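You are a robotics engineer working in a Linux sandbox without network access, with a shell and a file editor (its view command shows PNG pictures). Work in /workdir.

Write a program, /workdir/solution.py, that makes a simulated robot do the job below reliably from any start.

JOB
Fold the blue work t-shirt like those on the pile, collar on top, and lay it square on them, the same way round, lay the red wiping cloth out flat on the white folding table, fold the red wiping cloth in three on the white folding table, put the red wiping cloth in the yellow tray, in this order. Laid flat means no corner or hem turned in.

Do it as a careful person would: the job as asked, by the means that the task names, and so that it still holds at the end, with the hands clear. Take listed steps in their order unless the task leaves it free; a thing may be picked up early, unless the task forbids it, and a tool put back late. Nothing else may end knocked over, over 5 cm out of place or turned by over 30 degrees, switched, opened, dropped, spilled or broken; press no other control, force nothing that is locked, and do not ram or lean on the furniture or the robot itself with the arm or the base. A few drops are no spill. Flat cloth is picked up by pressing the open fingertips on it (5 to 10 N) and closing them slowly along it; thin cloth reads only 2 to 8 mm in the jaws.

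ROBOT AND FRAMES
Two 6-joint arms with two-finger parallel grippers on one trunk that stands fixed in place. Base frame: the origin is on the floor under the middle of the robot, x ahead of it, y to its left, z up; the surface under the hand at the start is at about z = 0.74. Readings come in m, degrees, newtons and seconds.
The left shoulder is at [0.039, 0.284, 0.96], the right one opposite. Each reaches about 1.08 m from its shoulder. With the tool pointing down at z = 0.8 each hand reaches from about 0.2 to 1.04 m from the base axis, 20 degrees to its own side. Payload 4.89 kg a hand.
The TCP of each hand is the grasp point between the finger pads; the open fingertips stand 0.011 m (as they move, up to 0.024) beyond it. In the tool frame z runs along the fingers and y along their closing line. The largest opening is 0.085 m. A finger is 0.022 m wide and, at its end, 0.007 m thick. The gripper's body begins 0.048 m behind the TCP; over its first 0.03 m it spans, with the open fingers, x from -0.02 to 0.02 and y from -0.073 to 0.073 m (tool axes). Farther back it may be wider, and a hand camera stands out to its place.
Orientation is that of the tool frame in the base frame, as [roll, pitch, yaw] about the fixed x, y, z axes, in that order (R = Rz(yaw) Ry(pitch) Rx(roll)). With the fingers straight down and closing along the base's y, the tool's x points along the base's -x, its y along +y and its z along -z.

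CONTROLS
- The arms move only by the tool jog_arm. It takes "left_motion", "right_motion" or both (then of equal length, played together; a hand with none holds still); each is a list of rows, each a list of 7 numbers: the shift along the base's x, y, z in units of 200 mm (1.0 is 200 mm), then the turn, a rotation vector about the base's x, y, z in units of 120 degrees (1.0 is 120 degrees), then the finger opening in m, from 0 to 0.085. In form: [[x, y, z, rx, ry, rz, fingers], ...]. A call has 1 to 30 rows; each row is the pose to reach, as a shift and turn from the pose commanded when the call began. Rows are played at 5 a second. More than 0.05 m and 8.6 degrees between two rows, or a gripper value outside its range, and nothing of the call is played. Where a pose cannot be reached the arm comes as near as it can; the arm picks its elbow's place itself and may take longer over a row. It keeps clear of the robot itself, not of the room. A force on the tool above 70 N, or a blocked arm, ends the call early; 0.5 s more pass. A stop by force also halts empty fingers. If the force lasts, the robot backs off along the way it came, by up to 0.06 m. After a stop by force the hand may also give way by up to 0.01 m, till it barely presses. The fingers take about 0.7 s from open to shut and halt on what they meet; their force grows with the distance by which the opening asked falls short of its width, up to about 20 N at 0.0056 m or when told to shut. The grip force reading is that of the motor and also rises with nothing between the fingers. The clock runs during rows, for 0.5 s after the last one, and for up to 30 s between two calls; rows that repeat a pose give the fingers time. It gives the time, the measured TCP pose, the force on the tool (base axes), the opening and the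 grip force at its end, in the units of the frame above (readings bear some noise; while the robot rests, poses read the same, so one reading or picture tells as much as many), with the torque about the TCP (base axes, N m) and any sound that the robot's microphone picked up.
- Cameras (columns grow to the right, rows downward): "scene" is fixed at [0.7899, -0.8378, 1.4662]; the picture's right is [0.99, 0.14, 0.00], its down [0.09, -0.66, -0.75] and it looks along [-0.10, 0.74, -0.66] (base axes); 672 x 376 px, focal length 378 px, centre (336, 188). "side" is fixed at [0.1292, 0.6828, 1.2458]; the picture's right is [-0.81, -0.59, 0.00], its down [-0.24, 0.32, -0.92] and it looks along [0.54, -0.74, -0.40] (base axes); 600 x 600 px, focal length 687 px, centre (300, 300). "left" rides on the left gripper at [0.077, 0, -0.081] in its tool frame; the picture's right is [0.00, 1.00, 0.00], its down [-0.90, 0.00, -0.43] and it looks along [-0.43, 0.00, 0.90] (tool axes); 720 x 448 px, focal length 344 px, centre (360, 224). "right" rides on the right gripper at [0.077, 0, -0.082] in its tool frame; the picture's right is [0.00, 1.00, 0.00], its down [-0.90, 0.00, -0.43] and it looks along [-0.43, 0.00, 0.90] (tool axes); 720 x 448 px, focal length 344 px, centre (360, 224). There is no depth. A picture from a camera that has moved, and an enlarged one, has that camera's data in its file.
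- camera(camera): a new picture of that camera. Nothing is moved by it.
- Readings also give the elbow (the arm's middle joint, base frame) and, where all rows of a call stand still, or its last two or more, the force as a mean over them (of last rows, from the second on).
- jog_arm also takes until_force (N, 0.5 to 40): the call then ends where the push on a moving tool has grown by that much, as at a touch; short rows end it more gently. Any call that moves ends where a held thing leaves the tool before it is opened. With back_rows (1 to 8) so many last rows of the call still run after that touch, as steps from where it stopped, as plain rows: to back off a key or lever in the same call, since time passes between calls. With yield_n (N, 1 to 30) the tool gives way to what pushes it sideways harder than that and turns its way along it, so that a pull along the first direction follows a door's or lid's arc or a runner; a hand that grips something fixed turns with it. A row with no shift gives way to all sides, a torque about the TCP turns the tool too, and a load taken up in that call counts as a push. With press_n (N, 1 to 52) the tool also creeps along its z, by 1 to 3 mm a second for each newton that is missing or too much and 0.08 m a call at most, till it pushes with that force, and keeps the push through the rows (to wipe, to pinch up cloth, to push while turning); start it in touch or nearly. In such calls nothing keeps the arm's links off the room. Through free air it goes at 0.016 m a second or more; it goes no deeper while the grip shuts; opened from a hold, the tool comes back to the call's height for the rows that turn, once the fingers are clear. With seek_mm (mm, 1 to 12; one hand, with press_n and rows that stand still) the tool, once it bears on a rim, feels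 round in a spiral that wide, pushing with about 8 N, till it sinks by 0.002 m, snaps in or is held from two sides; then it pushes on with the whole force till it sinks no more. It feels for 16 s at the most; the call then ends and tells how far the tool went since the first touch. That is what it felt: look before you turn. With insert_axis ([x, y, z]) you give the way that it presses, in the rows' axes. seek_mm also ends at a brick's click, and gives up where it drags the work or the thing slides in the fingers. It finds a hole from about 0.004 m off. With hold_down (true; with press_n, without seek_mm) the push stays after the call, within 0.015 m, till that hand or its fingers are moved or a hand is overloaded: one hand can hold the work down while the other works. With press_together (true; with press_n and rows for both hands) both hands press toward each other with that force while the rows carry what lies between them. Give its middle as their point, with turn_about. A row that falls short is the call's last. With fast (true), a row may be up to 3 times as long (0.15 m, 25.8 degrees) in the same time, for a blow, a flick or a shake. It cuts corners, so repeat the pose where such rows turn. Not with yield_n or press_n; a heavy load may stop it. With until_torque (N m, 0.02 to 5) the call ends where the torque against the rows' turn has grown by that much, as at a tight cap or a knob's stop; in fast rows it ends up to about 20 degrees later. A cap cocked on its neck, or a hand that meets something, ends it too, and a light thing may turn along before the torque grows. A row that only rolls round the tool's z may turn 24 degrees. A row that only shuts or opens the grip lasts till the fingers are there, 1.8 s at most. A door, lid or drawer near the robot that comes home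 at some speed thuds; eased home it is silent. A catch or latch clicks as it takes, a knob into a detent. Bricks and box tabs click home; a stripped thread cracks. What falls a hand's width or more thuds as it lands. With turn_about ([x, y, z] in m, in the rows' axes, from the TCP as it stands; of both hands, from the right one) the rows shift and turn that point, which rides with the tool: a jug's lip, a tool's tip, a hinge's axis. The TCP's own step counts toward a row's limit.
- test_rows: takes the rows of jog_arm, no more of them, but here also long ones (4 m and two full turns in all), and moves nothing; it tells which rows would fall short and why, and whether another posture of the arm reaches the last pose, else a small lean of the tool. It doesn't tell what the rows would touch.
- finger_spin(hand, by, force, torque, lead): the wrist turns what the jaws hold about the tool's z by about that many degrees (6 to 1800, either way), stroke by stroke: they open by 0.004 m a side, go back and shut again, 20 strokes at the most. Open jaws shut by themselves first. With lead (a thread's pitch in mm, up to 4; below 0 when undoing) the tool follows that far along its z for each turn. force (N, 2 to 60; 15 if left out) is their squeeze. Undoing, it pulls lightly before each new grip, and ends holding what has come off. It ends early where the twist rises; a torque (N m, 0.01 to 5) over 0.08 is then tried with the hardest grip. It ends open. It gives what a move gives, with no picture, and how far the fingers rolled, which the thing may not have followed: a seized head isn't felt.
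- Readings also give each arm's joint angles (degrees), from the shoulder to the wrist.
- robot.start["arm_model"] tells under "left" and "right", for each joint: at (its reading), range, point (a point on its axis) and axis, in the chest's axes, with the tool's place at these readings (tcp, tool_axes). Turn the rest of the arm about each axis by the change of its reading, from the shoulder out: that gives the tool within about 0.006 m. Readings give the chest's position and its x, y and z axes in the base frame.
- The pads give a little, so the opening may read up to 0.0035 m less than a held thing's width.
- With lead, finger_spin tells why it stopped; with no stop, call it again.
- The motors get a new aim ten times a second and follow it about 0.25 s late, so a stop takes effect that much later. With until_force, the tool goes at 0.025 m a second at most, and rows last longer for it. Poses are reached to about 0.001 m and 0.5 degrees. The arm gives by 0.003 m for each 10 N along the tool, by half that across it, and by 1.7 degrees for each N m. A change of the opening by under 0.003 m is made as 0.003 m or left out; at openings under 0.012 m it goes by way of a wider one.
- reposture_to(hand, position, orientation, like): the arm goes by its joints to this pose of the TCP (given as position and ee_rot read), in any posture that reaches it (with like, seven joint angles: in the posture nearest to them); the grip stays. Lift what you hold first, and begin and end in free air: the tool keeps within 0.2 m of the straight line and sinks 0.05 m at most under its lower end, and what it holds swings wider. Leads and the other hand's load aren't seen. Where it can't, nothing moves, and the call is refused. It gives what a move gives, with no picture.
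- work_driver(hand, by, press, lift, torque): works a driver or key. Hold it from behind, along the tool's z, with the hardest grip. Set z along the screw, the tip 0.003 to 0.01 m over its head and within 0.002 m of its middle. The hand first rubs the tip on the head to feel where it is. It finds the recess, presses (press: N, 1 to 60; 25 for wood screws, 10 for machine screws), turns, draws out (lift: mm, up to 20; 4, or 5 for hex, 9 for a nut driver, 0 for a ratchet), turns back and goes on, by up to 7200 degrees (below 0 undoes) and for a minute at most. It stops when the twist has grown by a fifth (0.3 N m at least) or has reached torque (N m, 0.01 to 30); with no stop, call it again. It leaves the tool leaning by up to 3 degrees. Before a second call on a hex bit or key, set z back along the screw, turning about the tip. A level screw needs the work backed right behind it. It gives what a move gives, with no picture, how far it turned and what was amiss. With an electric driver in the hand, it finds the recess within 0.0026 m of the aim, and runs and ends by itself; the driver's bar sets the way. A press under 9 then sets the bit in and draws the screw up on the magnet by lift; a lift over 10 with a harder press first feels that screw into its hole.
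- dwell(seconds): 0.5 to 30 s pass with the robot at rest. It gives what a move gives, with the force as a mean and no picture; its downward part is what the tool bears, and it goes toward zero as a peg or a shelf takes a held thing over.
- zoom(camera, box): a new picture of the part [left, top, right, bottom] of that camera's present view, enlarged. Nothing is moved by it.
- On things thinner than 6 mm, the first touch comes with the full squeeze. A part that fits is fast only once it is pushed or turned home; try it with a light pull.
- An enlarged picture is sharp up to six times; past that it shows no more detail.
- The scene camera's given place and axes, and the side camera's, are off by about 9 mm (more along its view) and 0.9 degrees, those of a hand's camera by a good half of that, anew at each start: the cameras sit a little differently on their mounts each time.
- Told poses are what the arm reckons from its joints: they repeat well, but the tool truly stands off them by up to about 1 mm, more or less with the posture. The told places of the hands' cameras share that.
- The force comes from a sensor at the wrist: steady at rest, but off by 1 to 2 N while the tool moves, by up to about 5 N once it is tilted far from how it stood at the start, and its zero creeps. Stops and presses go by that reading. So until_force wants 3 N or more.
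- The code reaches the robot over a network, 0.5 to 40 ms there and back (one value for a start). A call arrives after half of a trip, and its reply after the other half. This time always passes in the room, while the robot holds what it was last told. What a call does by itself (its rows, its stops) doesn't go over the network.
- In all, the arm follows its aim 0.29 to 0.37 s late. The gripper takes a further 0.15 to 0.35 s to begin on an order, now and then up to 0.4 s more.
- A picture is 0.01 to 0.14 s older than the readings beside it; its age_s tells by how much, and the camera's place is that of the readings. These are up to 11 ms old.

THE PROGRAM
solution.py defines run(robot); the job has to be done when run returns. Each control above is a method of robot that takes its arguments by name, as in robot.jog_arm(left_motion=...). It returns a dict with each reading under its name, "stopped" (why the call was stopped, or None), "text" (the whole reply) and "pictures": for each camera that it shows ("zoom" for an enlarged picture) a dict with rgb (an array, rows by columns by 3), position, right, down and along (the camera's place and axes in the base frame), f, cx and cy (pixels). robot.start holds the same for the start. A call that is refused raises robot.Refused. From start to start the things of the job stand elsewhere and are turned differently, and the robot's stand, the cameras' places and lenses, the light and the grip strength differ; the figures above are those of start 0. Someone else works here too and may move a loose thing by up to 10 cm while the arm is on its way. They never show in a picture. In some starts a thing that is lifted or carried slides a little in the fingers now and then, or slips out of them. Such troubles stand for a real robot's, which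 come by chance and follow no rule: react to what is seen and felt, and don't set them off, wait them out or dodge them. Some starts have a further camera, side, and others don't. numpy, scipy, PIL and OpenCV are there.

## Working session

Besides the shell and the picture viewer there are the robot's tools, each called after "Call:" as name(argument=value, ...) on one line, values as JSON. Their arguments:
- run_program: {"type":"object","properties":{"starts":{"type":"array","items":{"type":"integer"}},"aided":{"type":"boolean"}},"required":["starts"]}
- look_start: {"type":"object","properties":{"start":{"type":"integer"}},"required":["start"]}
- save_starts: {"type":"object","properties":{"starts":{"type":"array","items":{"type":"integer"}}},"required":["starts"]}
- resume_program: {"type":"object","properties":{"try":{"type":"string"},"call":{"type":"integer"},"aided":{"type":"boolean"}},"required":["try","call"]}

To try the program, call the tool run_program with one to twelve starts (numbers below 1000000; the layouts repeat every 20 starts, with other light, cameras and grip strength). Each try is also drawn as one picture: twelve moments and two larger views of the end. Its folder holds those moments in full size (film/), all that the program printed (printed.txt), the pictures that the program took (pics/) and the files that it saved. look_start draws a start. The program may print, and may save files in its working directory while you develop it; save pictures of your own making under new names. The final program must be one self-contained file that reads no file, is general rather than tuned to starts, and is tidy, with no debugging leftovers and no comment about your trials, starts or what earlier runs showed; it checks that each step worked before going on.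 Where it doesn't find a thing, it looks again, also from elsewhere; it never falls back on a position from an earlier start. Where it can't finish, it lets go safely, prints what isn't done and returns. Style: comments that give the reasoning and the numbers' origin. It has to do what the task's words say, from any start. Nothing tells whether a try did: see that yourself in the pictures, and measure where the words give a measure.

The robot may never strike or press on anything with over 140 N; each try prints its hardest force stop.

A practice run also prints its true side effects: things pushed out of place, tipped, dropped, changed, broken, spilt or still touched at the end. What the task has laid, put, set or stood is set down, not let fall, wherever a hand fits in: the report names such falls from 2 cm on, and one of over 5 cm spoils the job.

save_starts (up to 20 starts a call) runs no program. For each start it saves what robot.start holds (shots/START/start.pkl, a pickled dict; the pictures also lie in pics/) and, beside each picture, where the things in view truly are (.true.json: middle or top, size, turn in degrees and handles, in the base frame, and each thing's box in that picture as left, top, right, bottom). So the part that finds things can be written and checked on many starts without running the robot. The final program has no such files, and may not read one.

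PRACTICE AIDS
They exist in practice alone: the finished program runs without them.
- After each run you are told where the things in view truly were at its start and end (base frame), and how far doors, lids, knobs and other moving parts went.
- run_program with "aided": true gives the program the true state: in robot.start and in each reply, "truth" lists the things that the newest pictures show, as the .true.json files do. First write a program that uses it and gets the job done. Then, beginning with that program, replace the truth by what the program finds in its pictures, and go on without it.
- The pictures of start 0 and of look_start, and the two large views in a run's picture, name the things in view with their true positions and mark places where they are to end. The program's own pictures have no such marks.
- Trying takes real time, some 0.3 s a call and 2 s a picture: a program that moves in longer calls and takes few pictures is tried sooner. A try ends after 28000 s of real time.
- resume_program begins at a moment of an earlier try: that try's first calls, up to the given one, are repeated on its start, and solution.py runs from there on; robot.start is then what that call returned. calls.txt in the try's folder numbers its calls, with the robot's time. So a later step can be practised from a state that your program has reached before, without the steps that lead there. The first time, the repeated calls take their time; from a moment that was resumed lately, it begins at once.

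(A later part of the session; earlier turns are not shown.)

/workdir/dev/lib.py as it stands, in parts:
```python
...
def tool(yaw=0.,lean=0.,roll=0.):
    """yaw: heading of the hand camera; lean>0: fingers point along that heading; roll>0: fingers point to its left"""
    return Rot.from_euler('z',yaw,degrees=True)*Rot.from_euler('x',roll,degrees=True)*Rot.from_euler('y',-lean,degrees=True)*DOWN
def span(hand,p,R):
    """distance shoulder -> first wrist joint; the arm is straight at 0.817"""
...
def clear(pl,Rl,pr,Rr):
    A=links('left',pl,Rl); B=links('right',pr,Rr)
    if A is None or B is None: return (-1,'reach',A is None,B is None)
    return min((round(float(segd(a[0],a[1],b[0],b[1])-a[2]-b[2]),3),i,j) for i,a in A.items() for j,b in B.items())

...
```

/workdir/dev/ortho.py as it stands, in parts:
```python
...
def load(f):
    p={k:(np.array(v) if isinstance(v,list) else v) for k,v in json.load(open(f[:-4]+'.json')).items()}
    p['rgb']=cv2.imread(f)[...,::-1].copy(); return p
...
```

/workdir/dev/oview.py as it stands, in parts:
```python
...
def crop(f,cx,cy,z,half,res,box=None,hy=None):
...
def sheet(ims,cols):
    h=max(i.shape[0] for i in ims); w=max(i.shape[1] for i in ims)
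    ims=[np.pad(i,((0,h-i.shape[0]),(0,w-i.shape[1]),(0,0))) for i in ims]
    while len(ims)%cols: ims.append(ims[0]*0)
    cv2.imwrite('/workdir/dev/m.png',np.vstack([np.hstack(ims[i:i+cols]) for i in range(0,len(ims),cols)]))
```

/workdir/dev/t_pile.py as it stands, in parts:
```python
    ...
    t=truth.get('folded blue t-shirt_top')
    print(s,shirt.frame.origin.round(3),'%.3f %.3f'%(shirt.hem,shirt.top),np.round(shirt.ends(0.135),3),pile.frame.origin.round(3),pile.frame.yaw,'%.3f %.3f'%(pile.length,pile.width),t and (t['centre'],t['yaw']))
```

```bash
cd /workdir; cat dev/src/c_shirt.py dev/src/z_dev.py dev/e1.py dev/build.py
```

```text
# ---------------------------------------------------------------------------- the shirt

FRINGE = 0.003      # a colour's outline falls about a pixel and half a cell inside the true edge
PILE_RIM = 0.03     # height of the pile's outline; seen from above, 1 cm of error is 2 % in size
# Both hands can serve a pile here: the right arm reaches over its far edge, and at its near edge the
# left hand stays clear of its own shoulder, which is at y = 0.42.
PILE_X, PILE_Y = 0.545, 0.43
RIGHT_REST = Pose(np.array([0.38, -0.28, TABLE + 0.25]), tool(), OPEN)


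def survey(eyes):
    """Six views of the table, three from each camera, turned so that the mounts' errors show."""
    views = []
    for yaw, left, right in ((0, (0.48, 0.30), (0.48, -0.25)),
                             (80, (0.62, 0.45), (0.62, -0.08)),
                             (155, (0.74, 0.22), (0.72, -0.28))):
        views += eyes.look(left=eyes.viewpoint(left, 0.56, -yaw, -15), right=eyes.viewpoint(right, 0.56, yaw, -15))
    eyes.arms.move(left=eyes.viewpoint((0.6, 0.4), 0.56, -90), right=eyes.viewpoint((0.5, -0.25), 0.45, 60))
    return views


def find_pile(eyes, views, shirt=None):
    """The pile's rectangle; `shirt` is a footprint to leave out."""
    whole, prints = garments(eyes, views, PILE_RIM)
    if shirt is not None:
        whole &= ~shirt
    for patch in patches(opened(whole, 0.015), 0.05):
        box = fit_box(patch)
        if box.length < 0.5 and any(patch[cell_of(middle)] for middle in prints):
            return Box(box.frame, box.length + 2 * FRINGE, box.width + 2 * FRINGE)
    return None


def look_at_pile(eyes, near, shirt=None):
    for aside in (0, 0.05):
        views = eyes.look(left=eyes.viewpoint(near + [0, aside], 0.6, -90, -13))
        pile = find_pile(eyes, views, shirt)
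        if pile:
            note('pile', pile.frame.origin, pile.frame.yaw, pile.length, pile.width)  # DEV
            return pile
    raise Unfinished("the pile can't be seen")


class Outline:
    """A shirt that lies along the frame's u axis, measured from its footprint."""

    def __init__(self, mask, frame):
        self.mask, self.frame = mask, frame
        self.u, self.v = frame.local(MAP[mask])
        self.hem = np.percentile(self.u, 0.5) - FRINGE
        self.top = self.u.max()

    def edge(self, side, u):
        """v of the left (side 1) or right (side -1) edge at u."""
        return side * (np.max(side * self.v[abs(self.u - u) < 0.01]) + FRINGE)

    def ends(self, v):
        """u of the hem and of the shoulder on the lengthwise line at v."""
        line = self.u[abs(self.v - v) < 0.006]
        return line.min() - FRINGE, line.max() + FRINGE


def look_at_shirt(eyes, shirt, pile):
    """The shirt as it lies now; the frame's middle line runs through its print."""
    middle = shirt.frame.place((shirt.hem + shirt.top) / 2, 0.03)
    views = eyes.look(left=eyes.viewpoint(middle, 0.56, -90, -13), right=RIGHT_REST)[:1]
    whole, prints = garments(eyes, views, 0.004)
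    u, v = pile.frame.local(MAP)
    whole &= (abs(u) > pile.length / 2 + 0.015) | (abs(v) > pile.width / 2 + 0.015)
    mask = patches(opened(whole, 0.006), 0.1)[0]
    middle = [point for point in prints if mask[cell_of(point)]][0]
    now = Outline(mask, Frame(middle, shirt.frame.yaw))
    note('shirt', middle, 'hem', now.hem, 'top', now.top, 'edges', np.array([[now.edge(s, now.hem + k) for k in (0.03, 0.15, 0.3, 0.45, 0.55, 0.62)] for s in (-1, 1)]), say=True)  # DEV
    return now


def tuck_side(arms, shirt, side, near_v, far_v, draw=0.0):
    """Folds one side under, along the line from near_v at the hem to far_v at the shoulder.

    Both ends of the line are pinched, raised inward at 45 degrees till the flap hangs free, and
    brought back the same way: the flap is laid down first and the body on it, so the print stays on
    top and the shirt never has to be turned over. Then the shirt is drawn outward by `draw`.
    """
    frame = shirt.frame
    near = at(frame.place(shirt.ends(near_v)[0] + 0.03, near_v), 0.005)
    far = at(frame.place(shirt.ends(far_v)[1] - 0.04, far_v), 0.005)
    along, outward = np.r_[frame.u, 0], side * np.r_[frame.v, 0]

    # The hands lean apart along the line and roll apart across it, so that the arms pass each other.
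    def far_turn(roll):
        return tool(frame.yaw, 30, roll)

    def near_turn(roll):
        return tool(frame.yaw, -30, roll)

    def station(far_in, far_up, far_roll, near_in, near_up, near_roll):
        a, b = far - far_in * outward + far_up * UP, near - near_in * outward + near_up * UP
        across = (a - b) - ((a - b) @ along) * along
        spare = np.sqrt((np.linalg.norm(far - near) + 0.004) ** 2 - across @ across) - (a - b) @ along
        return Pose(a + spare / 2 * along, far_turn(far_roll)), Pose(b - spare / 2 * along, near_turn(near_roll))

    left, right = touching(far, far_turn(0), 0.05), touching(near, near_turn(0), 0.05)
    arms.move(left=[left._replace(tip=far + [-0.15, 0.05, 0.3]), Pose(), left._replace(tip=left.tip + 0.03 * UP)],
              right=[right._replace(tip=near + [0, -0.08, 0.06]), right._replace(tip=right.tip + 0.02 * UP), Pose()])
    if not arms.pinch(left=left, right=right):
        raise Interrupted("the pinch is empty")
    far[2], near[2] = arms.tip("left")[2], arms.tip("right")[2]
    # The flap is 0.23 m wide at the sleeve and 0.11 m at the hem.
    way = [station(0.02, 0.04, -10, 0.015, 0.03, 20),
           station(0.08, 0.10, -25, 0.06, 0.07, 45),
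           station(0.21, 0.23, -30, 0.14, 0.15, 45),
           station(0.08, 0.10, -30, 0.07, 0.075, 45 if side < 0 else 25)]
    last_rolls = (-10, 25) if side < 0 else (-25, 0)
    way.append(station(0.02, 0.02, last_rolls[0], 0.02, 0.02, last_rolls[1]))
    if draw > 0.005:
        way.append(station(0.02 - draw, 0.02, last_rolls[0], 0.02 - draw, 0.02, last_rolls[1]))
    arms.move(step=0.04, left=[pair[0] for pair in way], right=[pair[1] for pair in way])
    far, near = arms.tip("left"), arms.tip("right")
    loose = [Pose(gap=0.035)] * 2
    arms.move(left=loose + [Pose(far + 0.02 * outward + 0.08 * UP), Pose(far + [-0.1, 0.03, 0.2])],
              right=loose + [Pose(near + 0.01 * outward + 0.035 * UP), Pose(near + [0, -0.15, 0.1])])


def draw_pile(arms, eyes, pile, goal, shirt):
    """Slides the pile to `goal` with the open fingertips pressed on it. Returns it and its height."""
    height = None
    for _ in range(4):
        shift = goal - pile.frame.origin
        if height and abs(shift[0]) < 0.025 and -0.015 < shift[1] < 0.03:
            break
        over = touching(at(pile.frame.origin + 0.1 * shift, (height or 0.05) + 0.012), tool(-90), OPEN)
        arms.move(left=[over._replace(tip=over.tip + 0.06 * UP), over])
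        arms.move(feel=dict(until_force=5), left=Pose(over.tip - 0.05 * UP))
        # Pressed with 12 N the pile holds to the fingertips better than to the table.
        arms.move(feel=dict(press_n=12), left=[Pose()] * 3)
        height = arms.tip("left")[2] - touching(at(goal, 0), tool(-90), OPEN).tip[2] + 0.002
        note('height', height)  # DEV
        arms.move(step=0.02, feel=dict(press_n=12), left=[Pose(arms.tip("left") + np.r_[shift, 0]), Pose()])
        arms.move(left=Pose(arms.tip("left") + 0.04 * UP))
        pile = look_at_pile(eyes, goal, grown(shirt.mask, 0.004))
    return pile, height


def lay_on_pile(arms, strip, pile, height):
    """Lifts the strip by its middle, so that it hangs doubled, and lays it on the pile toward the robot."""
    frame = strip.frame
    fold = strip.top - pile.length - 0.002
    middle = (strip.edge(1, fold) + strip.edge(-1, fold)) / 2
    spread = P['spread']
    grips = {"left": touching(at(frame.place(fold, middle + spread), 0.009), tool(frame.yaw - 90, P['ll']), 0.06),
             "right": touching(at(frame.place(fold, middle - spread), 0.009), tool(frame.yaw + 90, 30), 0.06)}
    arms.move(**{hand: [pose._replace(tip=pose.tip + 0.12 * UP), pose._replace(tip=pose.tip + 0.03 * UP)]
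                 for hand, pose in grips.items()})
    if not arms.pinch(**grips):
        raise Interrupted("the pinch is empty")
    sides = {hand: frame.local(arms.tip(hand)[:2])[1] - middle for hand in HANDS}

    def station(base, u, v, up, roll):
        # The right hand points forward as it rises: only so does its arm reach that far.
        return (Pose(at(base.place(u, v + sides["left"] + 0.002), up), tool(base.yaw - 90, P['ll'])),
                Pose(at(base.place(u, v + sides["right"] - 0.002), up), tool(base.yaw + 90, 30, -roll)))

    far = pile.length / 2 + 0.012
    ahead = min(0.2, 0.76 - frame.place(fold, 0)[0])
    way = [station(frame, fold + 0.01, middle, 0.04, 0),
           station(frame, fold + ahead, middle, 0.37, 45),
           station(frame, fold + ahead, middle, height + pile.length + 0.02, 50),
           station(pile.frame, far, 0, height + pile.length + 0.02, 55)]
    arms.move(step=0.04, left=[pair[0] for pair in way], right=[pair[1] for pair in way])
    arms.robot.camera(camera='side') if 'side' in arms.robot.start['pictures'] else 0  # DEV
    way = [station(pile.frame, far, 0, height + pile.length - 0.005, 55),
           station(pile.frame, far - 0.04, 0, height + pile.length - 0.055, 50),
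           station(pile.frame, far - 0.2, 0, height + pile.length - 0.2, 25),
           station(pile.frame, -pile.length / 2 + 0.022, 0, height + 0.022, 0)]
    arms.move(step=0.04, left=[pair[0] for pair in way], right=[pair[1] for pair in way])
    back = np.r_[-0.015 * pile.frame.u, 0.08]
    arms.move(**{hand: [Pose(gap=0.035)] * 2 + [Pose(arms.tip(hand) + 0.005 * UP), Pose(arms.tip(hand) + back)]
                 for hand in HANDS})
    arms.move(right=RIGHT_REST, left=Pose(arms.tip("left") + [0.1, 0, 0.1]))


def push_pile(arms, pile, yaw, distance):
    """Pushes the pile along the heading `yaw` with the open fingertips against its foot."""
    ahead = heading(yaw)
    reach = abs(ahead @ pile.frame.u) * pile.length / 2 + abs(ahead @ pile.frame.v) * pile.width / 2
    # Leaning 15 degrees, the fingers touch only the bottom shirt, and the camera stands over the pile.
    turn = tool(yaw % 360 - 180, -15)
    start = touching(at(pile.frame.origin - (reach + 0.045) * ahead, 0.005), turn, OPEN)
    end = start.tip + np.r_[(distance + 0.045 - 0.011) * ahead, 0]   # 0.011: half a finger's width
    arms.move(left=[start._replace(tip=start.tip + 0.12 * UP), start])
    arms.move(step=0.02, left=Pose(end))
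    arms.move(left=[Pose(end - np.r_[0.025 * ahead, 0]), Pose(end + np.r_[-0.04 * ahead, 0.12])])


def return_pile(arms, eyes, pile, stack, home):
    """Pushes the pile back to the frame `home`; `stack` is its outline with the new shirt on it."""
    for _ in range(3):
        start = pile.frame.origin
        for yaw in (home.yaw + 180, home.yaw + 90):
            distance = (home.origin - pile.frame.origin) @ heading(yaw)
            if distance > 0.015:
                push_pile(arms, pile, yaw, distance)
                pile = pile._replace(frame=Frame(pile.frame.origin + distance * heading(yaw), home.yaw))
        before, stack = stack, look_at_pile(eyes, pile.frame.origin)
        pile = pile._replace(frame=Frame(start + stack.frame.origin - before.frame.origin, home.yaw))
        if np.linalg.norm(pile.frame.origin - home.origin) < 0.025:
            break
    return pile


def fold_shirt(arms, eyes):
    views = survey(eyes)
    mask, frame = find_flat_shirt(eyes, views)
    others = opened(garments(eyes, views, 0.002)[0] & ~grown(mask, 0.01), 0.02)
    eyes.calibrate(views, grown(mask, 0.03) & ~grown(others, 0.04))
    shirt = Outline(*find_flat_shirt(eyes, views))
    pile = find_pile(eyes, views, shirt.mask)
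    pile = look_at_pile(eyes, pile.frame.origin, grown(shirt.mask, 0.004))
    note('shirt', shirt.frame.origin, shirt.frame.yaw, shirt.hem, shirt.top, 'pile', pile.frame.origin, pile.frame.yaw, pile.length, pile.width, say=True)  # DEV
    half = pile.width / 2 - 0.001
    draw = np.clip(shirt.frame.origin[1] + 2 * half + 0.01 - PILE_Y, 0.03, 0.105)
    tuck_side(arms, shirt, -1, -half + 0.008, -half + 0.002, draw)
    shirt = look_at_shirt(eyes, shirt, pile)
    tuck_side(arms, shirt, 1, half - 0.002, half - 0.002, 0.025)
    shirt = look_at_shirt(eyes, shirt, pile)
    pile = look_at_pile(eyes, pile.frame.origin, grown(shirt.mask, 0.004))
    home = pile.frame
    beside = MAP[shirt.mask]
    beside = beside[abs(beside[:, 0] - PILE_X) < pile.length / 2, 1].max() + half + 0.025
    goal = np.array([max(PILE_X, home.origin[0]), max(beside, PILE_Y)])
    pile, height = draw_pile(arms, eyes, pile, goal, shirt)
    lay_on_pile(arms, shirt, pile, height)
    note('before', pile.frame.origin, pile.frame.yaw, pile.length, pile.width, say=True)  # DEV
    stack = look_at_pile(eyes, pile.frame.origin)
    note('after', stack.frame.origin, stack.frame.yaw, stack.length, stack.width, say=True)  # DEV
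    eyes.look(right=Pose(at(pile.frame.origin + [-0.02, -0.33], 0.11), tool(90, 45), OPEN))  # DEV
    arms.move(right=RIGHT_REST)  # DEV
    if P.get('stop'): return  # DEV
    pile = return_pile(arms, eyes, pile, stack, home)
    note('home', home.origin, home.yaw, 'now', pile.frame.origin, pile.frame.yaw, say=True)  # DEV


import time as _time
_T = [_time.time()]
def note(*a, say=False):
    s = ' '.join(np.array2string(np.asarray(x), precision=3, suppress_small=True) if isinstance(x, (np.ndarray, float)) else str(x) for x in a)
    with open('log.txt', 'a') as f:
        print(s, file=f)
    if say:
        print(s)
def trace(arms, part, feel):
    r = arms.reading; t = _time.time()
    extra = r['text'].split('chest axes')[1].split('\n', 1)[1:]
    note('%5.1f real %3.0f rows %2d' % (r['clock'], t - _T[0], len(next(iter(part.values()))) - 1),
         *['%s %s err %.3f F %s gap %.4f' % (h[0], arms.tip(h).round(3), np.linalg.norm(arms.tip(h) - p[-1].tip), r[h + '_wrist_force'], r[h + '_finger_gap']) for h, p in part.items()],
         feel or '', r['stopped'] or '', extra or '')
    _T[0] = t
P = dict(spread=0.085, half=0.135)
_last = {}
def tell(reply):
    for t in reply.get('truth') or []:
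        if t['name'] in ('blue work t-shirt', 'red wiping cloth') or 'folded' in t['name'] or t['name'] == 'yellow tray':
            k = t['name'] + (str(t['centre'][2] > 0.76) if 'folded' in t['name'] else '')
            s = ' '.join('%s %s' % (n, t[n]) for n in ('centre', 'yaw', 'own_corners', 'corners', 'neck', 'top_z', 'lies_open') if n in t)
            if _last.get(k) != s:
                _last[k] = s; note('   TRUTH', t['name'][:9], s)
def variant():
    import os
    for k in range(100):
        try: os.mkdir('/workdir/dev/var/%d' % k); return k
        except FileExistsError: pass
def run(robot):
    P.update([dict(spread=0.06,ll=15),dict(spread=0.06,ll=30),dict(spread=0.068,ll=15)][variant()%3]); print(P)
    arms = Arms(robot); eyes = Eyes(arms)
    try:
        fold_shirt(arms, eyes)
    except Exception:
        import traceback; print(traceback.format_exc()[-900:])
    note('errors', repr({h: list(map(float, e.round(5))) for h, e in eyes.error.items()}))
import glob,sys,re
src=''.join(open(f).read() for f in sorted(glob.glob('/workdir/dev/src/[a-y]_*.py')))
if len(sys.argv)>1 and sys.argv[1]=='final':
    src=''.join(l for l in src.splitlines(True) if not l.rstrip().endswith('# DEV'))
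    open('/workdir/solution.py','w').write(src)
else:
    src+=open('/workdir/dev/src/z_dev.py').read()
    open('/workdir/dev/sol.py','w').write(src)
    if len(sys.argv)>1:
        open('/workdir/solution.py','w').write(src+(open(sys.argv[1]).read() if sys.argv[1]!='dev' else ''))
```

```bash
cd /workdir; for s in 14 3 8; do echo == $s; tail -n 7 runs/014_start$s/log.txt | cut -c1-420; done; cat dev/lib.py; ls runs/014_start8 runs/014_start8/pics
```

```text
== 14
pile [0.553 0.473] 0. 0.358 0.286
 87.8 real   4 rows 14 l [0.682 0.21  0.776] err 0.000 F [0.7, -0.3, 0.5] gap 0.0592 r [0.682 0.094 0.78 ] err 0.001 F [-1.0, 0.0, -0.9] gap 0.0592   
 88.9 real   3 rows  2 l [0.682 0.209 0.746] err 0.000 F [0.4, -0.1, 0.6] gap 0.0592 r [0.682 0.094 0.749] err 0.001 F [-1.1, 0.2, -1.4] gap 0.0592   
 96.6 real  46 rows  3 l [0.682 0.209 0.746] err 0.000 F [0.9, 0.3, 7.2] gap 0.0075 r [0.682 0.094 0.749] err 0.001 F [-0.1, 0.0, 5.9] gap 0.0072 {'press_n': 7, 'insert_axis': [0, 0, -1]}  
101.8 real  33 rows 21 l [0.743 0.532 1.15 ] err 0.004 F [0.3, -6.0, -1.2] gap 0.0075 r [0.743 0.398 1.148] err 0.017 F [-0.4, 6.5, -2.4] gap 0.0068   
102.8 real   6 rows 15 l [0.743 0.534 1.129] err 0.480 F [0.1, -4.7, 0.3] gap 0.0075 r [0.742 0.401 1.141] err 0.487 F [-0.6, 5.8, -3.3] gap 0.0068   
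errors {'left': [0.00473, 0.00106, -0.00355, 0.01514, 0.00262, 0.00328], 'right': [5e-05, -0.00744, -0.00641, 0.00703, 0.01491, -0.00236]}
== 3
 89.4 real   2 rows 11 l [0.545 0.436 1.22 ] err 0.001 F [-0.4, 0.8, -0.1] gap 0.0849   
pile [0.544 0.49 ] 5.25 0.359 0.286
 93.6 real   4 rows 14 l [0.635 0.236 0.779] err 0.000 F [-0.1, 0.1, 0.9] gap 0.0601 r [0.635 0.122 0.779] err 0.001 F [-1.5, -0.6, -0.4] gap 0.0592   
 94.6 real   2 rows  2 l [0.635 0.235 0.749] err 0.001 F [-0.7, 0.2, 1.0] gap 0.0595 r [0.635 0.123 0.749] err 0.001 F [-1.1, -0.9, -0.2] gap 0.0592   
102.1 real  60 rows  3 l [0.635 0.236 0.749] err 0.001 F [0.4, -0.6, 5.9] gap 0.0068 r [0.636 0.122 0.749] err 0.001 F [-0.9, 0.4, 7.2] gap 0.0071 {'press_n': 7, 'insert_axis': [0, 0, -1]}  
106.8 real  35 rows 21 l [0.733 0.529 1.152] err 0.037 F [-0.1, -2.6, -0.3] gap 0.0068 r [0.741 0.401 1.151] err 0.048 F [-3.7, 2.5, -4.2] gap 0.0059   
errors {'left': [-0.00022, -0.00145, 0.01465, 0.00602, 0.00692, -0.00495], 'right': [-0.00123, 0.00664, 0.00376, -0.00757, 0.00431, -0.00434]}
== 8
 89.8 real   2 rows 11 l [0.545 0.379 1.22 ] err 0.001 F [-0.8, 0.6, -0.4] gap 0.0852   
pile [0.541 0.432] 3.75 0.36 0.287
 94.0 real   4 rows 14 l [0.585 0.117 0.776] err 0.001 F [1.1, 0.1, 0.1] gap 0.0592 r [ 0.584 -0.014  0.779] err 0.001 F [0.9, -2.6, -0.2] gap 0.0592   
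 95.1 real   3 rows  2 l [0.585 0.117 0.745] err 0.001 F [0.9, 0.6, 0.1] gap 0.0592 r [ 0.585 -0.013  0.749] err 0.001 F [0.5, -2.7, 0.1] gap 0.0592   
 99.6 real  33 rows  3 l [0.585 0.117 0.746] err 0.001 F [0.8, 0.6, 6.7] gap 0.0076 r [ 0.585 -0.014  0.749] err 0.001 F [-0.7, -2.5, 6.4] gap 0.0064 {'press_n': 7, 'insert_axis': [0, 0, -1]}  
105.0 real  36 rows 23 l [0.729 0.492 1.15 ] err 0.021 F [0.9, -0.3, -1.4] gap 0.0076 r [0.738 0.361 1.15 ] err 0.018 F [2.1, -1.5, -0.1] gap 0.0056  stopped in row 23 (left hand): the arm was blocked (forearm on something outside); the commanded pose is now the measured one ['stops so far: 1\nstopped in row 23 (left hand): the arm was blocked (forearm on something outside); the commanded pose is now the measured one
errors {'left': [0.00095, -0.00138, -0.00662, 0.00335, 0.00021, 0.00268], 'right': [-0.0027, -0.00611, -0.00862, -0.00672, 0.00825, -0.00168]}
import numpy as np, time, json
from scipy.spatial.transform import Rotation as Rot
HANDS=('left','right')
DOWN=Rot.from_euler('xyz',[180,0,180],degrees=True)
def tool(yaw=0.,lean=0.,roll=0.):
    """yaw: heading of the hand camera; lean>0: fingers point along that heading; roll>0: fingers point to its left"""
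    return Rot.from_euler('z',yaw,degrees=True)*Rot.from_euler('x',roll,degrees=True)*Rot.from_euler('y',-lean,degrees=True)*DOWN
def span(hand,p,R):
    """distance shoulder -> first wrist joint; the arm is straight at 0.817"""
    s=1 if hand=='left' else -1
    z=R.apply([0,0,1]); w=np.asarray(p)-0.242*z-np.array([0.06,0.42*s,0.96])
    r=np.hypot(w[0],w[1])
    if r<0.135: return 0.
    az=np.arctan2(w[1],w[0])+s*np.arcsin(0.134/r)
    u=np.array([np.cos(az),np.sin(az),0]); n=np.array([-u[1],u[0],0])
    a=np.cross(z,n); a/=np.linalg.norm(a)
    w1=w-0.1*a
    return np.hypot(w1@u,w1[2])*np.sign(w1@u)
def tip(g):
    return np.interp(g,[0,0.02,0.05,0.07,0.085],[0.0245,0.0238,0.0205,0.016,0.011])
class Bot:
    def __init__(s,robot):
        s.robot=robot; s.r=robot.start; s.t0=time.time()
        s.g={h:(0.0 if robot.start[h+'_gripper_force']>10 else min(0.085,robot.start[h+'_finger_gap'])) for h in HANDS}
        s.truth={}; s.note(robot.start); s.log=open('log.txt','w')
    def note(s,r):
        for t in r.get('truth',[]) or []:
            s.truth[t['name']+(('_top' if t['centre'][2]>0.76 else '_low') if 'folded' in t['name'] else '')]=t
    def pile(s): return [(t['centre'],t['yaw']) for k,t in s.truth.items() if 'folded' in k]
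    def p(s,h): return np.array(s.r[h+'_position'])
    def R(s,h): return Rot.from_euler('xyz',s.r[h+'_ee_rot'],degrees=True)
    def cam(s,c):
        r=s.robot.camera(camera=c); s.note(r); return r['pictures'][c]
    def move(s,left=None,right=None,step=0.048,rows=None,**kw):
        """each hand: list of waypoints (p,R,g), None keeps; same count for both"""
        ways={h:(w if isinstance(w,list) else [w]) for h,w in (('left',left),('right',right)) if w is not None}
        cur={h:(s.p(h),s.R(h),s.g[h]) for h in ways}; path={h:[] for h in ways}
        for i in range(len(next(iter(ways.values())))):
            nxt={h:tuple(c if v is None else v for v,c in zip(tuple(ways[h][i])+(None,)*3,cur[h])) for h in ways}
            n=1
            for h in ways:
                n=max(n,int(np.ceil(np.linalg.norm(np.asarray(nxt[h][0])-cur[h][0])/step)),int(np.ceil(np.degrees((nxt[h][1]*cur[h][1].inv()).magnitude())/8.3)))
            n=max(n,rows or 1)
            for h in ways:
                (p0,R0,g0),(p1,R1,g1)=cur[h],nxt[h]; rv=(R1*R0.inv()).as_rotvec()
                path[h]+=[(p0+(np.asarray(p1)-p0)*k/n,Rot.from_rotvec(rv*k/n)*R0,g0+(g1-g0)*k/n) for k in range(1,n+1)]
                cur[h]=(np.asarray(p1,float),R1,g1)
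        N=len(path[h]); ref={h:(s.p(h),s.R(h)) for h in ways}
        for a in range(0,N,30):
            args={h+'_motion':[[*map(float,(p-ref[h][0])/0.2),*map(float,(R*ref[h][1].inv()).as_rotvec(degrees=True)/120),float(np.clip(g,0,0.085))] for p,R,g in path[h][a:a+30]] for h in ways}
            t=time.time(); s.r=s.robot.jog_arm(**args,**kw); r=s.r
            for h in ways:
                p,R,g=path[h][min(a+30,N)-1]; ref[h]=(p,R); s.g[h]=g
            print('%5.1f real %4.0f rows %2d'%(r['clock'],time.time()-t,len(args[h+'_motion'])),*['%s %s err %.3f F %s gap %.4f'%(h[0],r[h+'_position'],np.linalg.norm(s.p(h)-ref[h][0]),r[h+'_wrist_force'],r[h+'_finger_gap']) for h in ways],kw or '',r['text'].split('chest axes')[1].split('\n',1)[1:],file=s.log,flush=True)
            if r['stopped']: break
        return s.r
def tcp_for(q,R,g,gap=0.0):
    """TCP at which the fingertips' lowest edge is `gap` above the point q"""
    z=R.apply([0,0,1]); x=R.apply([1,0,0])
    p=np.asarray(q,float)-tip(g)*z
    p[2]+=0.011*abs(x[2])+gap
    return p
def pinch(b,force=7,rows=6,**spots):
    """spots: hand=(point on the cloth, R, opening)"""
    b.move(**{h:[(tcp_for(q,R,g,0.05),R,g),(tcp_for(q,R,g,0.004),R,g)] for h,(q,R,g) in spots.items()})
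    return b.move(**{h:[(None,None,g)]*2+[(None,None,g*(1-k/rows)) for k in range(1,rows+1)] for h,(q,R,g) in spots.items()},press_n=force,insert_axis=[0,0,-1])
def links(hand,p,R):
    s=1 if hand=='left' else -1
    B=np.array([0.06,0.42*s,0.96]); p=np.asarray(p,float)
    z=R.apply([0,0,1]); w=p-0.242*z-B
    r=np.hypot(w[0],w[1])
    if r<0.135: return None
    az=np.arctan2(w[1],w[0])+s*np.arcsin(0.134/r)
    u=np.array([np.cos(az),np.sin(az),0]); n=np.array([-u[1],u[0],0]); ins=-s*n
    a=np.cross(z,n); a/=np.linalg.norm(a)
    w1=w-0.1*a; X,H=w1@u,w1[2]; d=np.hypot(X,H)
    if d>0.8165 or d<0.12: return None
    al=np.arctan2(H,X)+np.arccos((0.425**2+d*d-0.392**2)/(2*0.425*d))
    e=B+0.425*(np.cos(al)*u+np.sin(al)*np.array([0,0,1.])); W1=B+w1; W2=B+w
    cam=p+R.apply([0.085,0,-0.09])
    return dict(base=(B-[0,0,0.16],B,0.07),sh=(B,B+0.15*ins,0.06),up=(B+0.138*ins,e+0.138*ins,0.055),el=(e+0.15*ins,e,0.06),fore=(e+0.007*ins,W1-0.127*ins,0.045),
      w1=(W1-0.135*ins,W1,0.042),w2=(W1,W2+0.01*a,0.042),w3=(W2-0.01*z,p-0.07*z,0.042),fing=(p-0.07*z,p,0.03),cam=(cam,cam+1e-4,0.025))
def segd(a,b,c,d):
    t=np.linspace(0,1,25)[:,None]; P=a+(b-a)*t; v=d-c
    k=np.clip((P-c)@v/(v@v),0,1)[:,None]
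    return np.linalg.norm(P-c-k*v,axis=1).min()
def clear(pl,Rl,pr,Rr):
    A=links('left',pl,Rl); B=links('right',pr,Rr)
    if A is None or B is None: return (-1,'reach',A is None,B is None)
    return min((round(float(segd(a[0],a[1],b[0],b[1])-a[2]-b[2]),3),i,j) for i,a in A.items() for j,b in B.items())

def at(q,R,g=None):
    """waypoint with the shut fingertips at q"""
    return (np.asarray(q,float)-0.0245*R.apply([0,0,1]),R,g)
def tipof(b,h): return b.p(h)+0.0245*b.R(h).apply([0,0,1])
def side_path(F,N,s,lf,ln):
    V=np.array; out=[]
    #      far: in, up, roll      near: in, up, roll
    for fi,fu,fr,ni,nu,nr in [(0.02,0.04,-10,0.015,0.03,20),(0.08,0.10,-25,0.06,0.07,45),(0.21,0.23,-30,0.14,0.15,45),(0.08,0.10,-30,0.07,0.075,45 if s<0 else 25),(0.02,0.02,-10 if s<0 else -25,0.02,0.02,25 if s<0 else 0)]:
        f=F+V([0,-s*fi,fu]); n=N+V([0,-s*ni,nu])
        D=np.linalg.norm(F-N)+0.004; dx=np.sqrt(D*D-(f[1]-n[1])**2-(f[2]-n[2])**2)-(F[0]-N[0])
        f[0]+=dx/2; n[0]-=dx/2
        out.append((at(f,tool(0,lf,fr)),at(n,tool(0,ln,nr))))
    return out
def pinch(b,mode='axis',force=7,rows=4,**spots):
    if mode=='pos':
        b.move(**{h:[(tcp_for(q,R,g,0.003),R,g)] for h,(q,R,g) in spots.items()},step=0.025)
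        return b.move(**{h:[(tcp_for(q,R,g*f,-0.0035),R,g*f) for f in (1,1,0.8,0.6,0.4,0.2,0,0,0)] for h,(q,R,g) in spots.items()})
    b.move(**{h:[(tcp_for(q,R,g,0.002),R,g)] for h,(q,R,g) in spots.items()},step=0.025)
    kw=dict(insert_axis=[0,0,-1]) if mode=='axis' else {}
    return b.move(**{h:[(None,None,g)]*2+[(None,None,g*(1-k/rows)) for k in range(1,rows+1)] for h,(q,R,g) in spots.items()},press_n=force,**kw)
def release(b,hands,g=0.035,away=(0,0,0.08)):
    b.move(**{h:[(None,None,g)]*1+[(b.p(h)+[0,0,0.005],None,g),(b.p(h)+np.array(away),None,g)] for h in hands})
def variant():
    import os
    for k in range(100):
        try: os.mkdir('/workdir/dev/var/%d'%k); print('variant',k); return k
        except FileExistsError: pass
runs/014_start8:
calls.txt
film
film.png
log.txt
pics
printed.txt
solution.py

runs/014_start8/pics:
000_left.json
000_left.png
000_right.json
000_right.png
000_scene.json
000_scene.png
000_side.json
000_side.png
002_left.json
002_left.png
003_right.json
003_right.png
006_left.json
006_left.png
007_right.json
007_right.png
009_left.json
009_left.png
010_right.json
010_right.png
014_left.json
014_left.png
025_left.json
025_left.png
026_right.json
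026_right.png
037_left.json
037_left.png
038_right.json
038_right.png
040_left.json
040_left.png
049_left.json
049_left.png
058_left.json
058_left.png
```

```bash
cd /workdir; cat dev/mont.py dev/oview.py dev/packs.py; python3 - <<'E'
import pickle,glob
s=pickle.load(open(sorted(glob.glob('shots/*/start.pkl'))[0],'rb'))
print(s['arm_model'])
E
```

```text
import sys,cv2,numpy as np,glob,os
def mont(files,out,cols=3,w=640,gain=True):
    ims=[]
    for f in files:
        im=cv2.imread(f); 
        if gain:
            im=(255*(im/255.)**0.75).astype(np.uint8)
        im=cv2.resize(im,(w,int(im.shape[0]*w/im.shape[1])),interpolation=cv2.INTER_AREA)
        lab=os.path.basename(f)[:-4]
        if len(set(os.path.dirname(x) for x in files))>1: lab=f.split('/')[1][:14]+' '+lab
        cv2.putText(im,lab,(4,16),0,0.5,(0,255,255),1); ims.append(im)
    rows=[]
    for i in range(0,len(ims),cols):
        r=ims[i:i+cols]; h=max(x.shape[0] for x in r)
        r=[np.pad(x,((0,h-x.shape[0]),(0,0),(0,0))) for x in r]
        while len(r)<cols and len(ims)>cols: r.append(r[0]*0)
        rows.append(np.hstack(r))
    cv2.imwrite(out,np.vstack(rows))
if __name__=='__main__':
    mont(sys.argv[3:],'/workdir/dev/m.png',int(sys.argv[1]),int(sys.argv[2]))
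"""oview.py z half res cols file:cx:cy ...   calibrated ortho crops"""
import sys,re,os; sys.path.insert(0,'/workdir/dev')
from ortho import load
import numpy as np,cv2
from scipy.spatial.transform import Rotation
def errs(f):
    d=os.path.dirname(os.path.dirname(f))
    try: return eval([l for l in open(d+'/log.txt') if l.startswith('errors')][-1][7:])
    except Exception: return {'left':[0]*6,'right':[0]*6}
def crop(f,cx,cy,z,half,res,box=None,hy=None):
    p=load(f); e=np.array(errs(f).get(f[:-4].split('_')[-1],[0]*6))
    A=np.array([p['right'],p['down'],p['along']]); pos=p['position']+e[:3]@A; A=Rotation.from_rotvec(e[3:]).as_matrix()@A
    hy=hy or half
    X,Y=np.meshgrid(np.arange(cx+half,cx-half+1e-9,-res),np.arange(cy+hy,cy-hy+1e-9,-res),indexing='ij')
    D=(np.dstack([X,Y,np.full_like(X,z)])-pos)@A.T
    u=p['cx']-.5+p['f']*D[...,0]/D[...,2]; v=p['cy']-.5+p['f']*D[...,1]/D[...,2]
    im=cv2.remap(p['rgb'],u.astype('f4'),v.astype('f4'),cv2.INTER_CUBIC)[...,::-1]
    im=np.clip(im*(225/np.percentile(im,97)),0,255); im=(255*(im/255.)**0.85).astype(np.uint8).copy()
    if box:
        L,W,yaw=box; c,s=np.cos(np.radians(yaw)),np.sin(np.radians(yaw))
        pts=[((hy-(a*L/2*s+b*W/2*c))/res,(half-(a*L/2*c-b*W/2*s))/res) for a,b in((1,1),(1,-1),(-1,-1),(-1,1))]
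        cv2.polylines(im,[np.round(pts).astype(np.int32)],True,(0,0,255),1)
    cv2.putText(im,f.split('/')[-3]+' '+os.path.basename(f)[:-4],(3,14),0,0.45,(0,0,160),1)
    return im
def sheet(ims,cols):
    h=max(i.shape[0] for i in ims); w=max(i.shape[1] for i in ims)
    ims=[np.pad(i,((0,h-i.shape[0]),(0,w-i.shape[1]),(0,0))) for i in ims]
    while len(ims)%cols: ims.append(ims[0]*0)
    cv2.imwrite('/workdir/dev/m.png',np.vstack([np.hstack(ims[i:i+cols]) for i in range(0,len(ims),cols)]))
import sys,glob,re; sys.path.insert(0,'/workdir/dev')
from oview import *
ims=[];b2=[]
for d in sys.argv[1:]:
    L=open(d+'/log.txt').read()
    m=re.findall(r'before \[ *([-\d.]+) +([-\d.]+) *\] ([-\d.]+)',L)
    if not m: continue
    b=list(map(float,m[-1])); fs=sorted(glob.glob(d+'/pics/*left.png'))
    best=None
    for f in fs:
        p=load(f)
        if np.hypot(*(p['position'][:2]-b[:2]))<0.006: best=f
    ims.append(crop(best,b[0]+0.003,b[1],0.79,0.22,0.0009,(0.366,0.286,b[2]),0.19))
sheet(ims,min(len(ims),5))
{'left': {'at': [8.55, -0.43, 0.0, 100.5, 100.13, 89.94, 8.55], 'range': [[-170.0, 170.0], [-95.0, 112.0], [0.0, 0.0], [2.0, 164.0], [-66.0, 273.0], [-170.0, 170.0], [-175.0, 175.0]], 'point': [[0.06, 0.42, 0.0], [0.0395, 0.2835, 0.0], [0.0395, 0.2835, 0.0], [0.0558, 0.4136, 0.425], [0.4375, 0.3561, 0.3564], [0.4186, 0.2306, 0.3564], [0.5175, 0.2156, 0.2565]], 'axis': [[0.0, 0.0, -1.0], [0.1487, 0.9889, 0.0], [0.0, 0.0, 0.0], [0.1487, 0.9889, 0.0], [-0.1487, -0.9889, 0.0], [0.9889, -0.1487, 0.001], [-0.0008, 0.0012, 1.0]], 'slides': [False, False, False, False, False, False, False], 'tcp': [0.5176, 0.2154, 0.1145], 'tool_axes': [[-1.0, 0.0001, -0.0008], [0.0001, 1.0, -0.0012], [0.0008, -0.0012, -1.0]]}, 'right': {'at': [2.9, 4.2, 0.0, 107.95, 112.21, 90.0, 2.94],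 'range': [[-170.0, 170.0], [-95.0, 112.0], [0.0, 0.0], [2.0, 164.0], [-66.0, 273.0], [-170.0, 170.0], [-175.0, 175.0]], 'point': [[0.06, -0.42, 0.0], [0.053, -0.2822, 0.0], [0.053, -0.2822, 0.0], [0.0907, -0.4114, 0.4239], [0.4533, -0.3931, 0.276], [0.4469, -0.2662, 0.276], [0.5469, -0.2612, 0.1761]], 'axis': [[0.0, 0.0, 1.0], [-0.0506, 0.9987, 0.0], [0.0, 0.0, 0.0], [-0.0506, 0.9987, 0.0], [0.0506, -0.9987, 0.0], [-0.9987, -0.0506, -0.001], [0.001, 0.0001, -1.0]], 'slides': [False, False, False, False, False, False, False], 'tcp': [0.547, -0.2612, 0.0341], 'tool_axes': [[-1.0, 0.0008, -0.001], [0.0008, 1.0, 0.0001], [0.001, 0.0001, -1.0]]}}
```

```bash
cd /workdir/dev; cat > t_reach.py <<'E'
from lib import *
for px,py in ((0.74,0.40),(0.705,0.408),(0.705,0.425),(0.74,0.36)):
  print('grip',px,py)
  for lean in (30,40,45):
    out=[]
    for roll in (55,65,75,85):
        R=tool(90,lean,-roll); p=np.array([px,py,1.16])-0.0245*R.apply([0,0,1])
        Rl=tool(-90,15); pl=np.array([px,py+0.115,1.16])-0.0245*Rl.apply([0,0,1])
        out.append('%d: %.3f %s'%(roll,span('right',p,R),clear(pl,Rl,p,R)[0]))
    print('  lean',lean,out)
for px in (0.33,0.35,0.38):
  for py in (0.29,0.38,0.46):
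    R=tool(90,30); p=np.array([px,py-0.055,0.80])-0.0245*R.apply([0,0,1])
    Rl=tool(-90,15); pl=np.array([px,py+0.055,0.80])-0.0245*Rl.apply([0,0,1])
    print(px,py,'%.3f %.3f'%(span('right',p,R),span('left',pl,Rl)),clear(pl,Rl,p,R))
E
python3 t_reach.py; cd ..; grep -h "^home\|^before\|^after\|^shirt .* pile" runs/01[134]_*/log.txt | cut -c1-150
```

```text
grip 0.74 0.4
  lean 30 ['55: 0.821 -1', '65: 0.811 0.076', '75: 0.807 0.076', '85: 0.811 0.077']
  lean 40 ['55: 0.805 0.079', '65: 0.796 0.079', '75: 0.793 0.08', '85: 0.796 0.08']
  lean 45 ['55: 0.800 0.08', '65: 0.792 0.081', '75: 0.789 0.081', '85: 0.792 0.081']
grip 0.705 0.408
  lean 30 ['55: 0.808 0.075', '65: 0.798 0.076', '75: 0.795 0.076', '85: 0.799 0.077']
  lean 40 ['55: 0.790 0.079', '65: 0.782 0.079', '75: 0.779 0.08', '85: 0.782 0.08']
  lean 45 ['55: 0.785 0.08', '65: 0.777 0.081', '75: 0.775 0.081', '85: 0.777 0.081']
grip 0.705 0.425
  lean 30 ['55: 0.822 -1', '65: 0.812 0.076', '75: 0.809 0.076', '85: 0.814 0.077']
  lean 40 ['55: 0.804 0.079', '65: 0.796 0.079', '75: 0.793 0.08', '85: 0.796 0.08']
  lean 45 ['55: 0.798 0.08', '65: 0.791 0.081', '75: 0.788 0.081', '85: 0.791 0.081']
grip 0.74 0.36
  lean 30 ['55: 0.790 0.075', '65: 0.779 0.076', '75: 0.775 0.076', '85: 0.778 0.077']
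  lean 40 ['55: 0.775 0.079', '65: 0.765 0.079', '75: 0.761 0.08', '85: 0.764 0.08']
  lean 45 ['55: 0.770 0.08', '65: 0.761 0.081', '75: 0.758 0.081', '85: 0.761 0.081']
0.33 0.29 0.481 0.174 (0.069, 'fing', 'fing')
0.33 0.38 0.565 0.190 (0.069, 'fing', 'fing')
0.33 0.46 0.641 0.223 (0.045, 'sh', 'w3')
0.35 0.29 0.491 0.192 (0.069, 'fing', 'fing')
0.35 0.38 0.574 0.207 (0.069, 'fing', 'fing')
0.35 0.46 0.649 0.239 (0.069, 'fing', 'fing')
0.38 0.29 0.506 0.220 (0.069, 'fing', 'fing')
0.38 0.38 0.587 0.234 (0.069, 'fing', 'fing')
0.38 0.46 0.661 0.263 (0.069, 'fing', 'fing')
shirt [0.822 0.209] 0.25 -0.47 0.225 pile [0.533 0.648] 1.25 0.358 0.296
before [0.546 0.453] 0. 0.356 0.286
after [0.54 0.44] 0. 0.384 0.324
home [0.534 0.653] 0. now [0.54  0.632] 0.
shirt [0.67 0.11] 0.25 -0.47 0.224 pile [0.376 0.553] 0. 0.364 0.29
before [0.541 0.433] 1.75 0.355 0.278
after [0.534 0.425] 0. 0.388 0.302
home [0.37  0.553] 0.5 now [0.363 0.54 ] 0.
shirt [0.773 0.26 ] 0. -0.472 0.223 pile [0.499 0.699] 3.75 0.36 0.283
before [0.545 0.483] 0. 0.358 0.274
after [0.541 0.469] -1. 0.39 0.315
home [0.499 0.705] 0. now [0.491 0.684] 0.
shirt [0.824 0.16 ] 0. -0.473 0.226 pile [0.552 0.612] 1. 0.361 0.291
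shirt [0.722 0.161] 0.25 -0.47 0.225 pile [0.442 0.552] 2.5 0.362 0.291
before [0.551 0.446] 3.75 0.357 0.286
after [0.553 0.442] 3.25 0.376 0.311
home [0.439 0.555] 2.75 now [0.425 0.552] 2.75
shirt [0.672 0.111] 0. -0.473 0.226 pile [0.391 0.535] 1. 0.367 0.29
before [0.524 0.439] 3. 0.36 0.288
after [0.518 0.437] 3.5 0.378 0.294
home [0.387 0.535] 0.75 now [0.38  0.533] 0.75
shirt [0.824 0.16 ] 0. -0.473 0.226 pile [0.552 0.614] 0.5 0.359 0.286
shirt [0.773 0.26 ] 0. -0.472 0.225 pile [0.499 0.712] 1.5 0.359 0.287
shirt [0.724 0.06 ] 0.25 -0.473 0.227 pile [0.441 0.476] 3.75 0.359 0.287
```

```bash
cd /workdir; python3 - <<'E'
import json,glob
for f in ['shots/0/pics/000_scene.true.json']:
    try: d=json.load(open(f))
    except Exception as e: print(e, glob.glob('shots/0/*')+glob.glob('shots/0/pics/*')); continue
    for t in (d if isinstance(d,list) else d.get('things',d)):
        if 'cloth' in t['name'] or 'tray' in t['name'] or 'work t' in t['name']: print(t)
E
python3 - <<'E'
import sys,glob; sys.path.insert(0,'/workdir/dev')
from oview import *
ims=[]
for d,(tx,ty) in (('014_start8',(0.605,0.062)),('014_start3',(0.655,0.262)),('013_start9',(0.555,0.112))):
    f=sorted(glob.glob('/workdir/runs/%s/pics/*right.png'%d))[1]
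    ims.append(crop(f,tx+0.02,ty-0.44,0.76,0.36,0.0012,None,0.27))
sheet(ims,3)
E
```

```text
{'name': 'blue work t-shirt', 'centre': [0.668, 0.21, 0.742], 'corners': [[0.301, 0.459, 0.742], [0.301, -0.039, 0.742], [0.841, -0.162, 0.742], [0.841, 0.582, 0.742]], 'top_z': 0.746, 'own_corners': [[0.301, 0.459, 0.742], [0.301, -0.039, 0.742], [0.85, -0.152, 0.741], [0.85, 0.572, 0.741]], 'lies_open': 1.0, 'neck': [0.982, 0.21, 0.742], 'box': [209, 89, 447, 230]}
{'name': 'red wiping cloth', 'centre': [0.533, -0.16, 0.756], 'corners': [[0.426, -0.196, 0.741], [0.51, -0.238, 0.747], [0.664, -0.199, 0.741], [0.529, -0.052, 0.741]], 'top_z': 0.793, 'own_corners': [[0.472, -0.106, 0.741], [0.426, -0.196, 0.741], [0.664, -0.199, 0.741], [0.529, -0.052, 0.741]], 'lies_open': 0.34, 'box': [231, 189, 320, 236]}
{'name': 'wiper tray', 'top': [0.839, -0.328, 0.744], 'size': [0.184, 0.344], 'yaw': -83.0}
{'name': 'yellow tray', 'centre': [0.839, -0.328, 0.755], 'size': [0.19, 0.35, 0.03], 'yaw': -83.0, 'tilt': 0, 'foot_top_z': [0.74, 0.77], 'box': [306, 241, 478, 323]}
```

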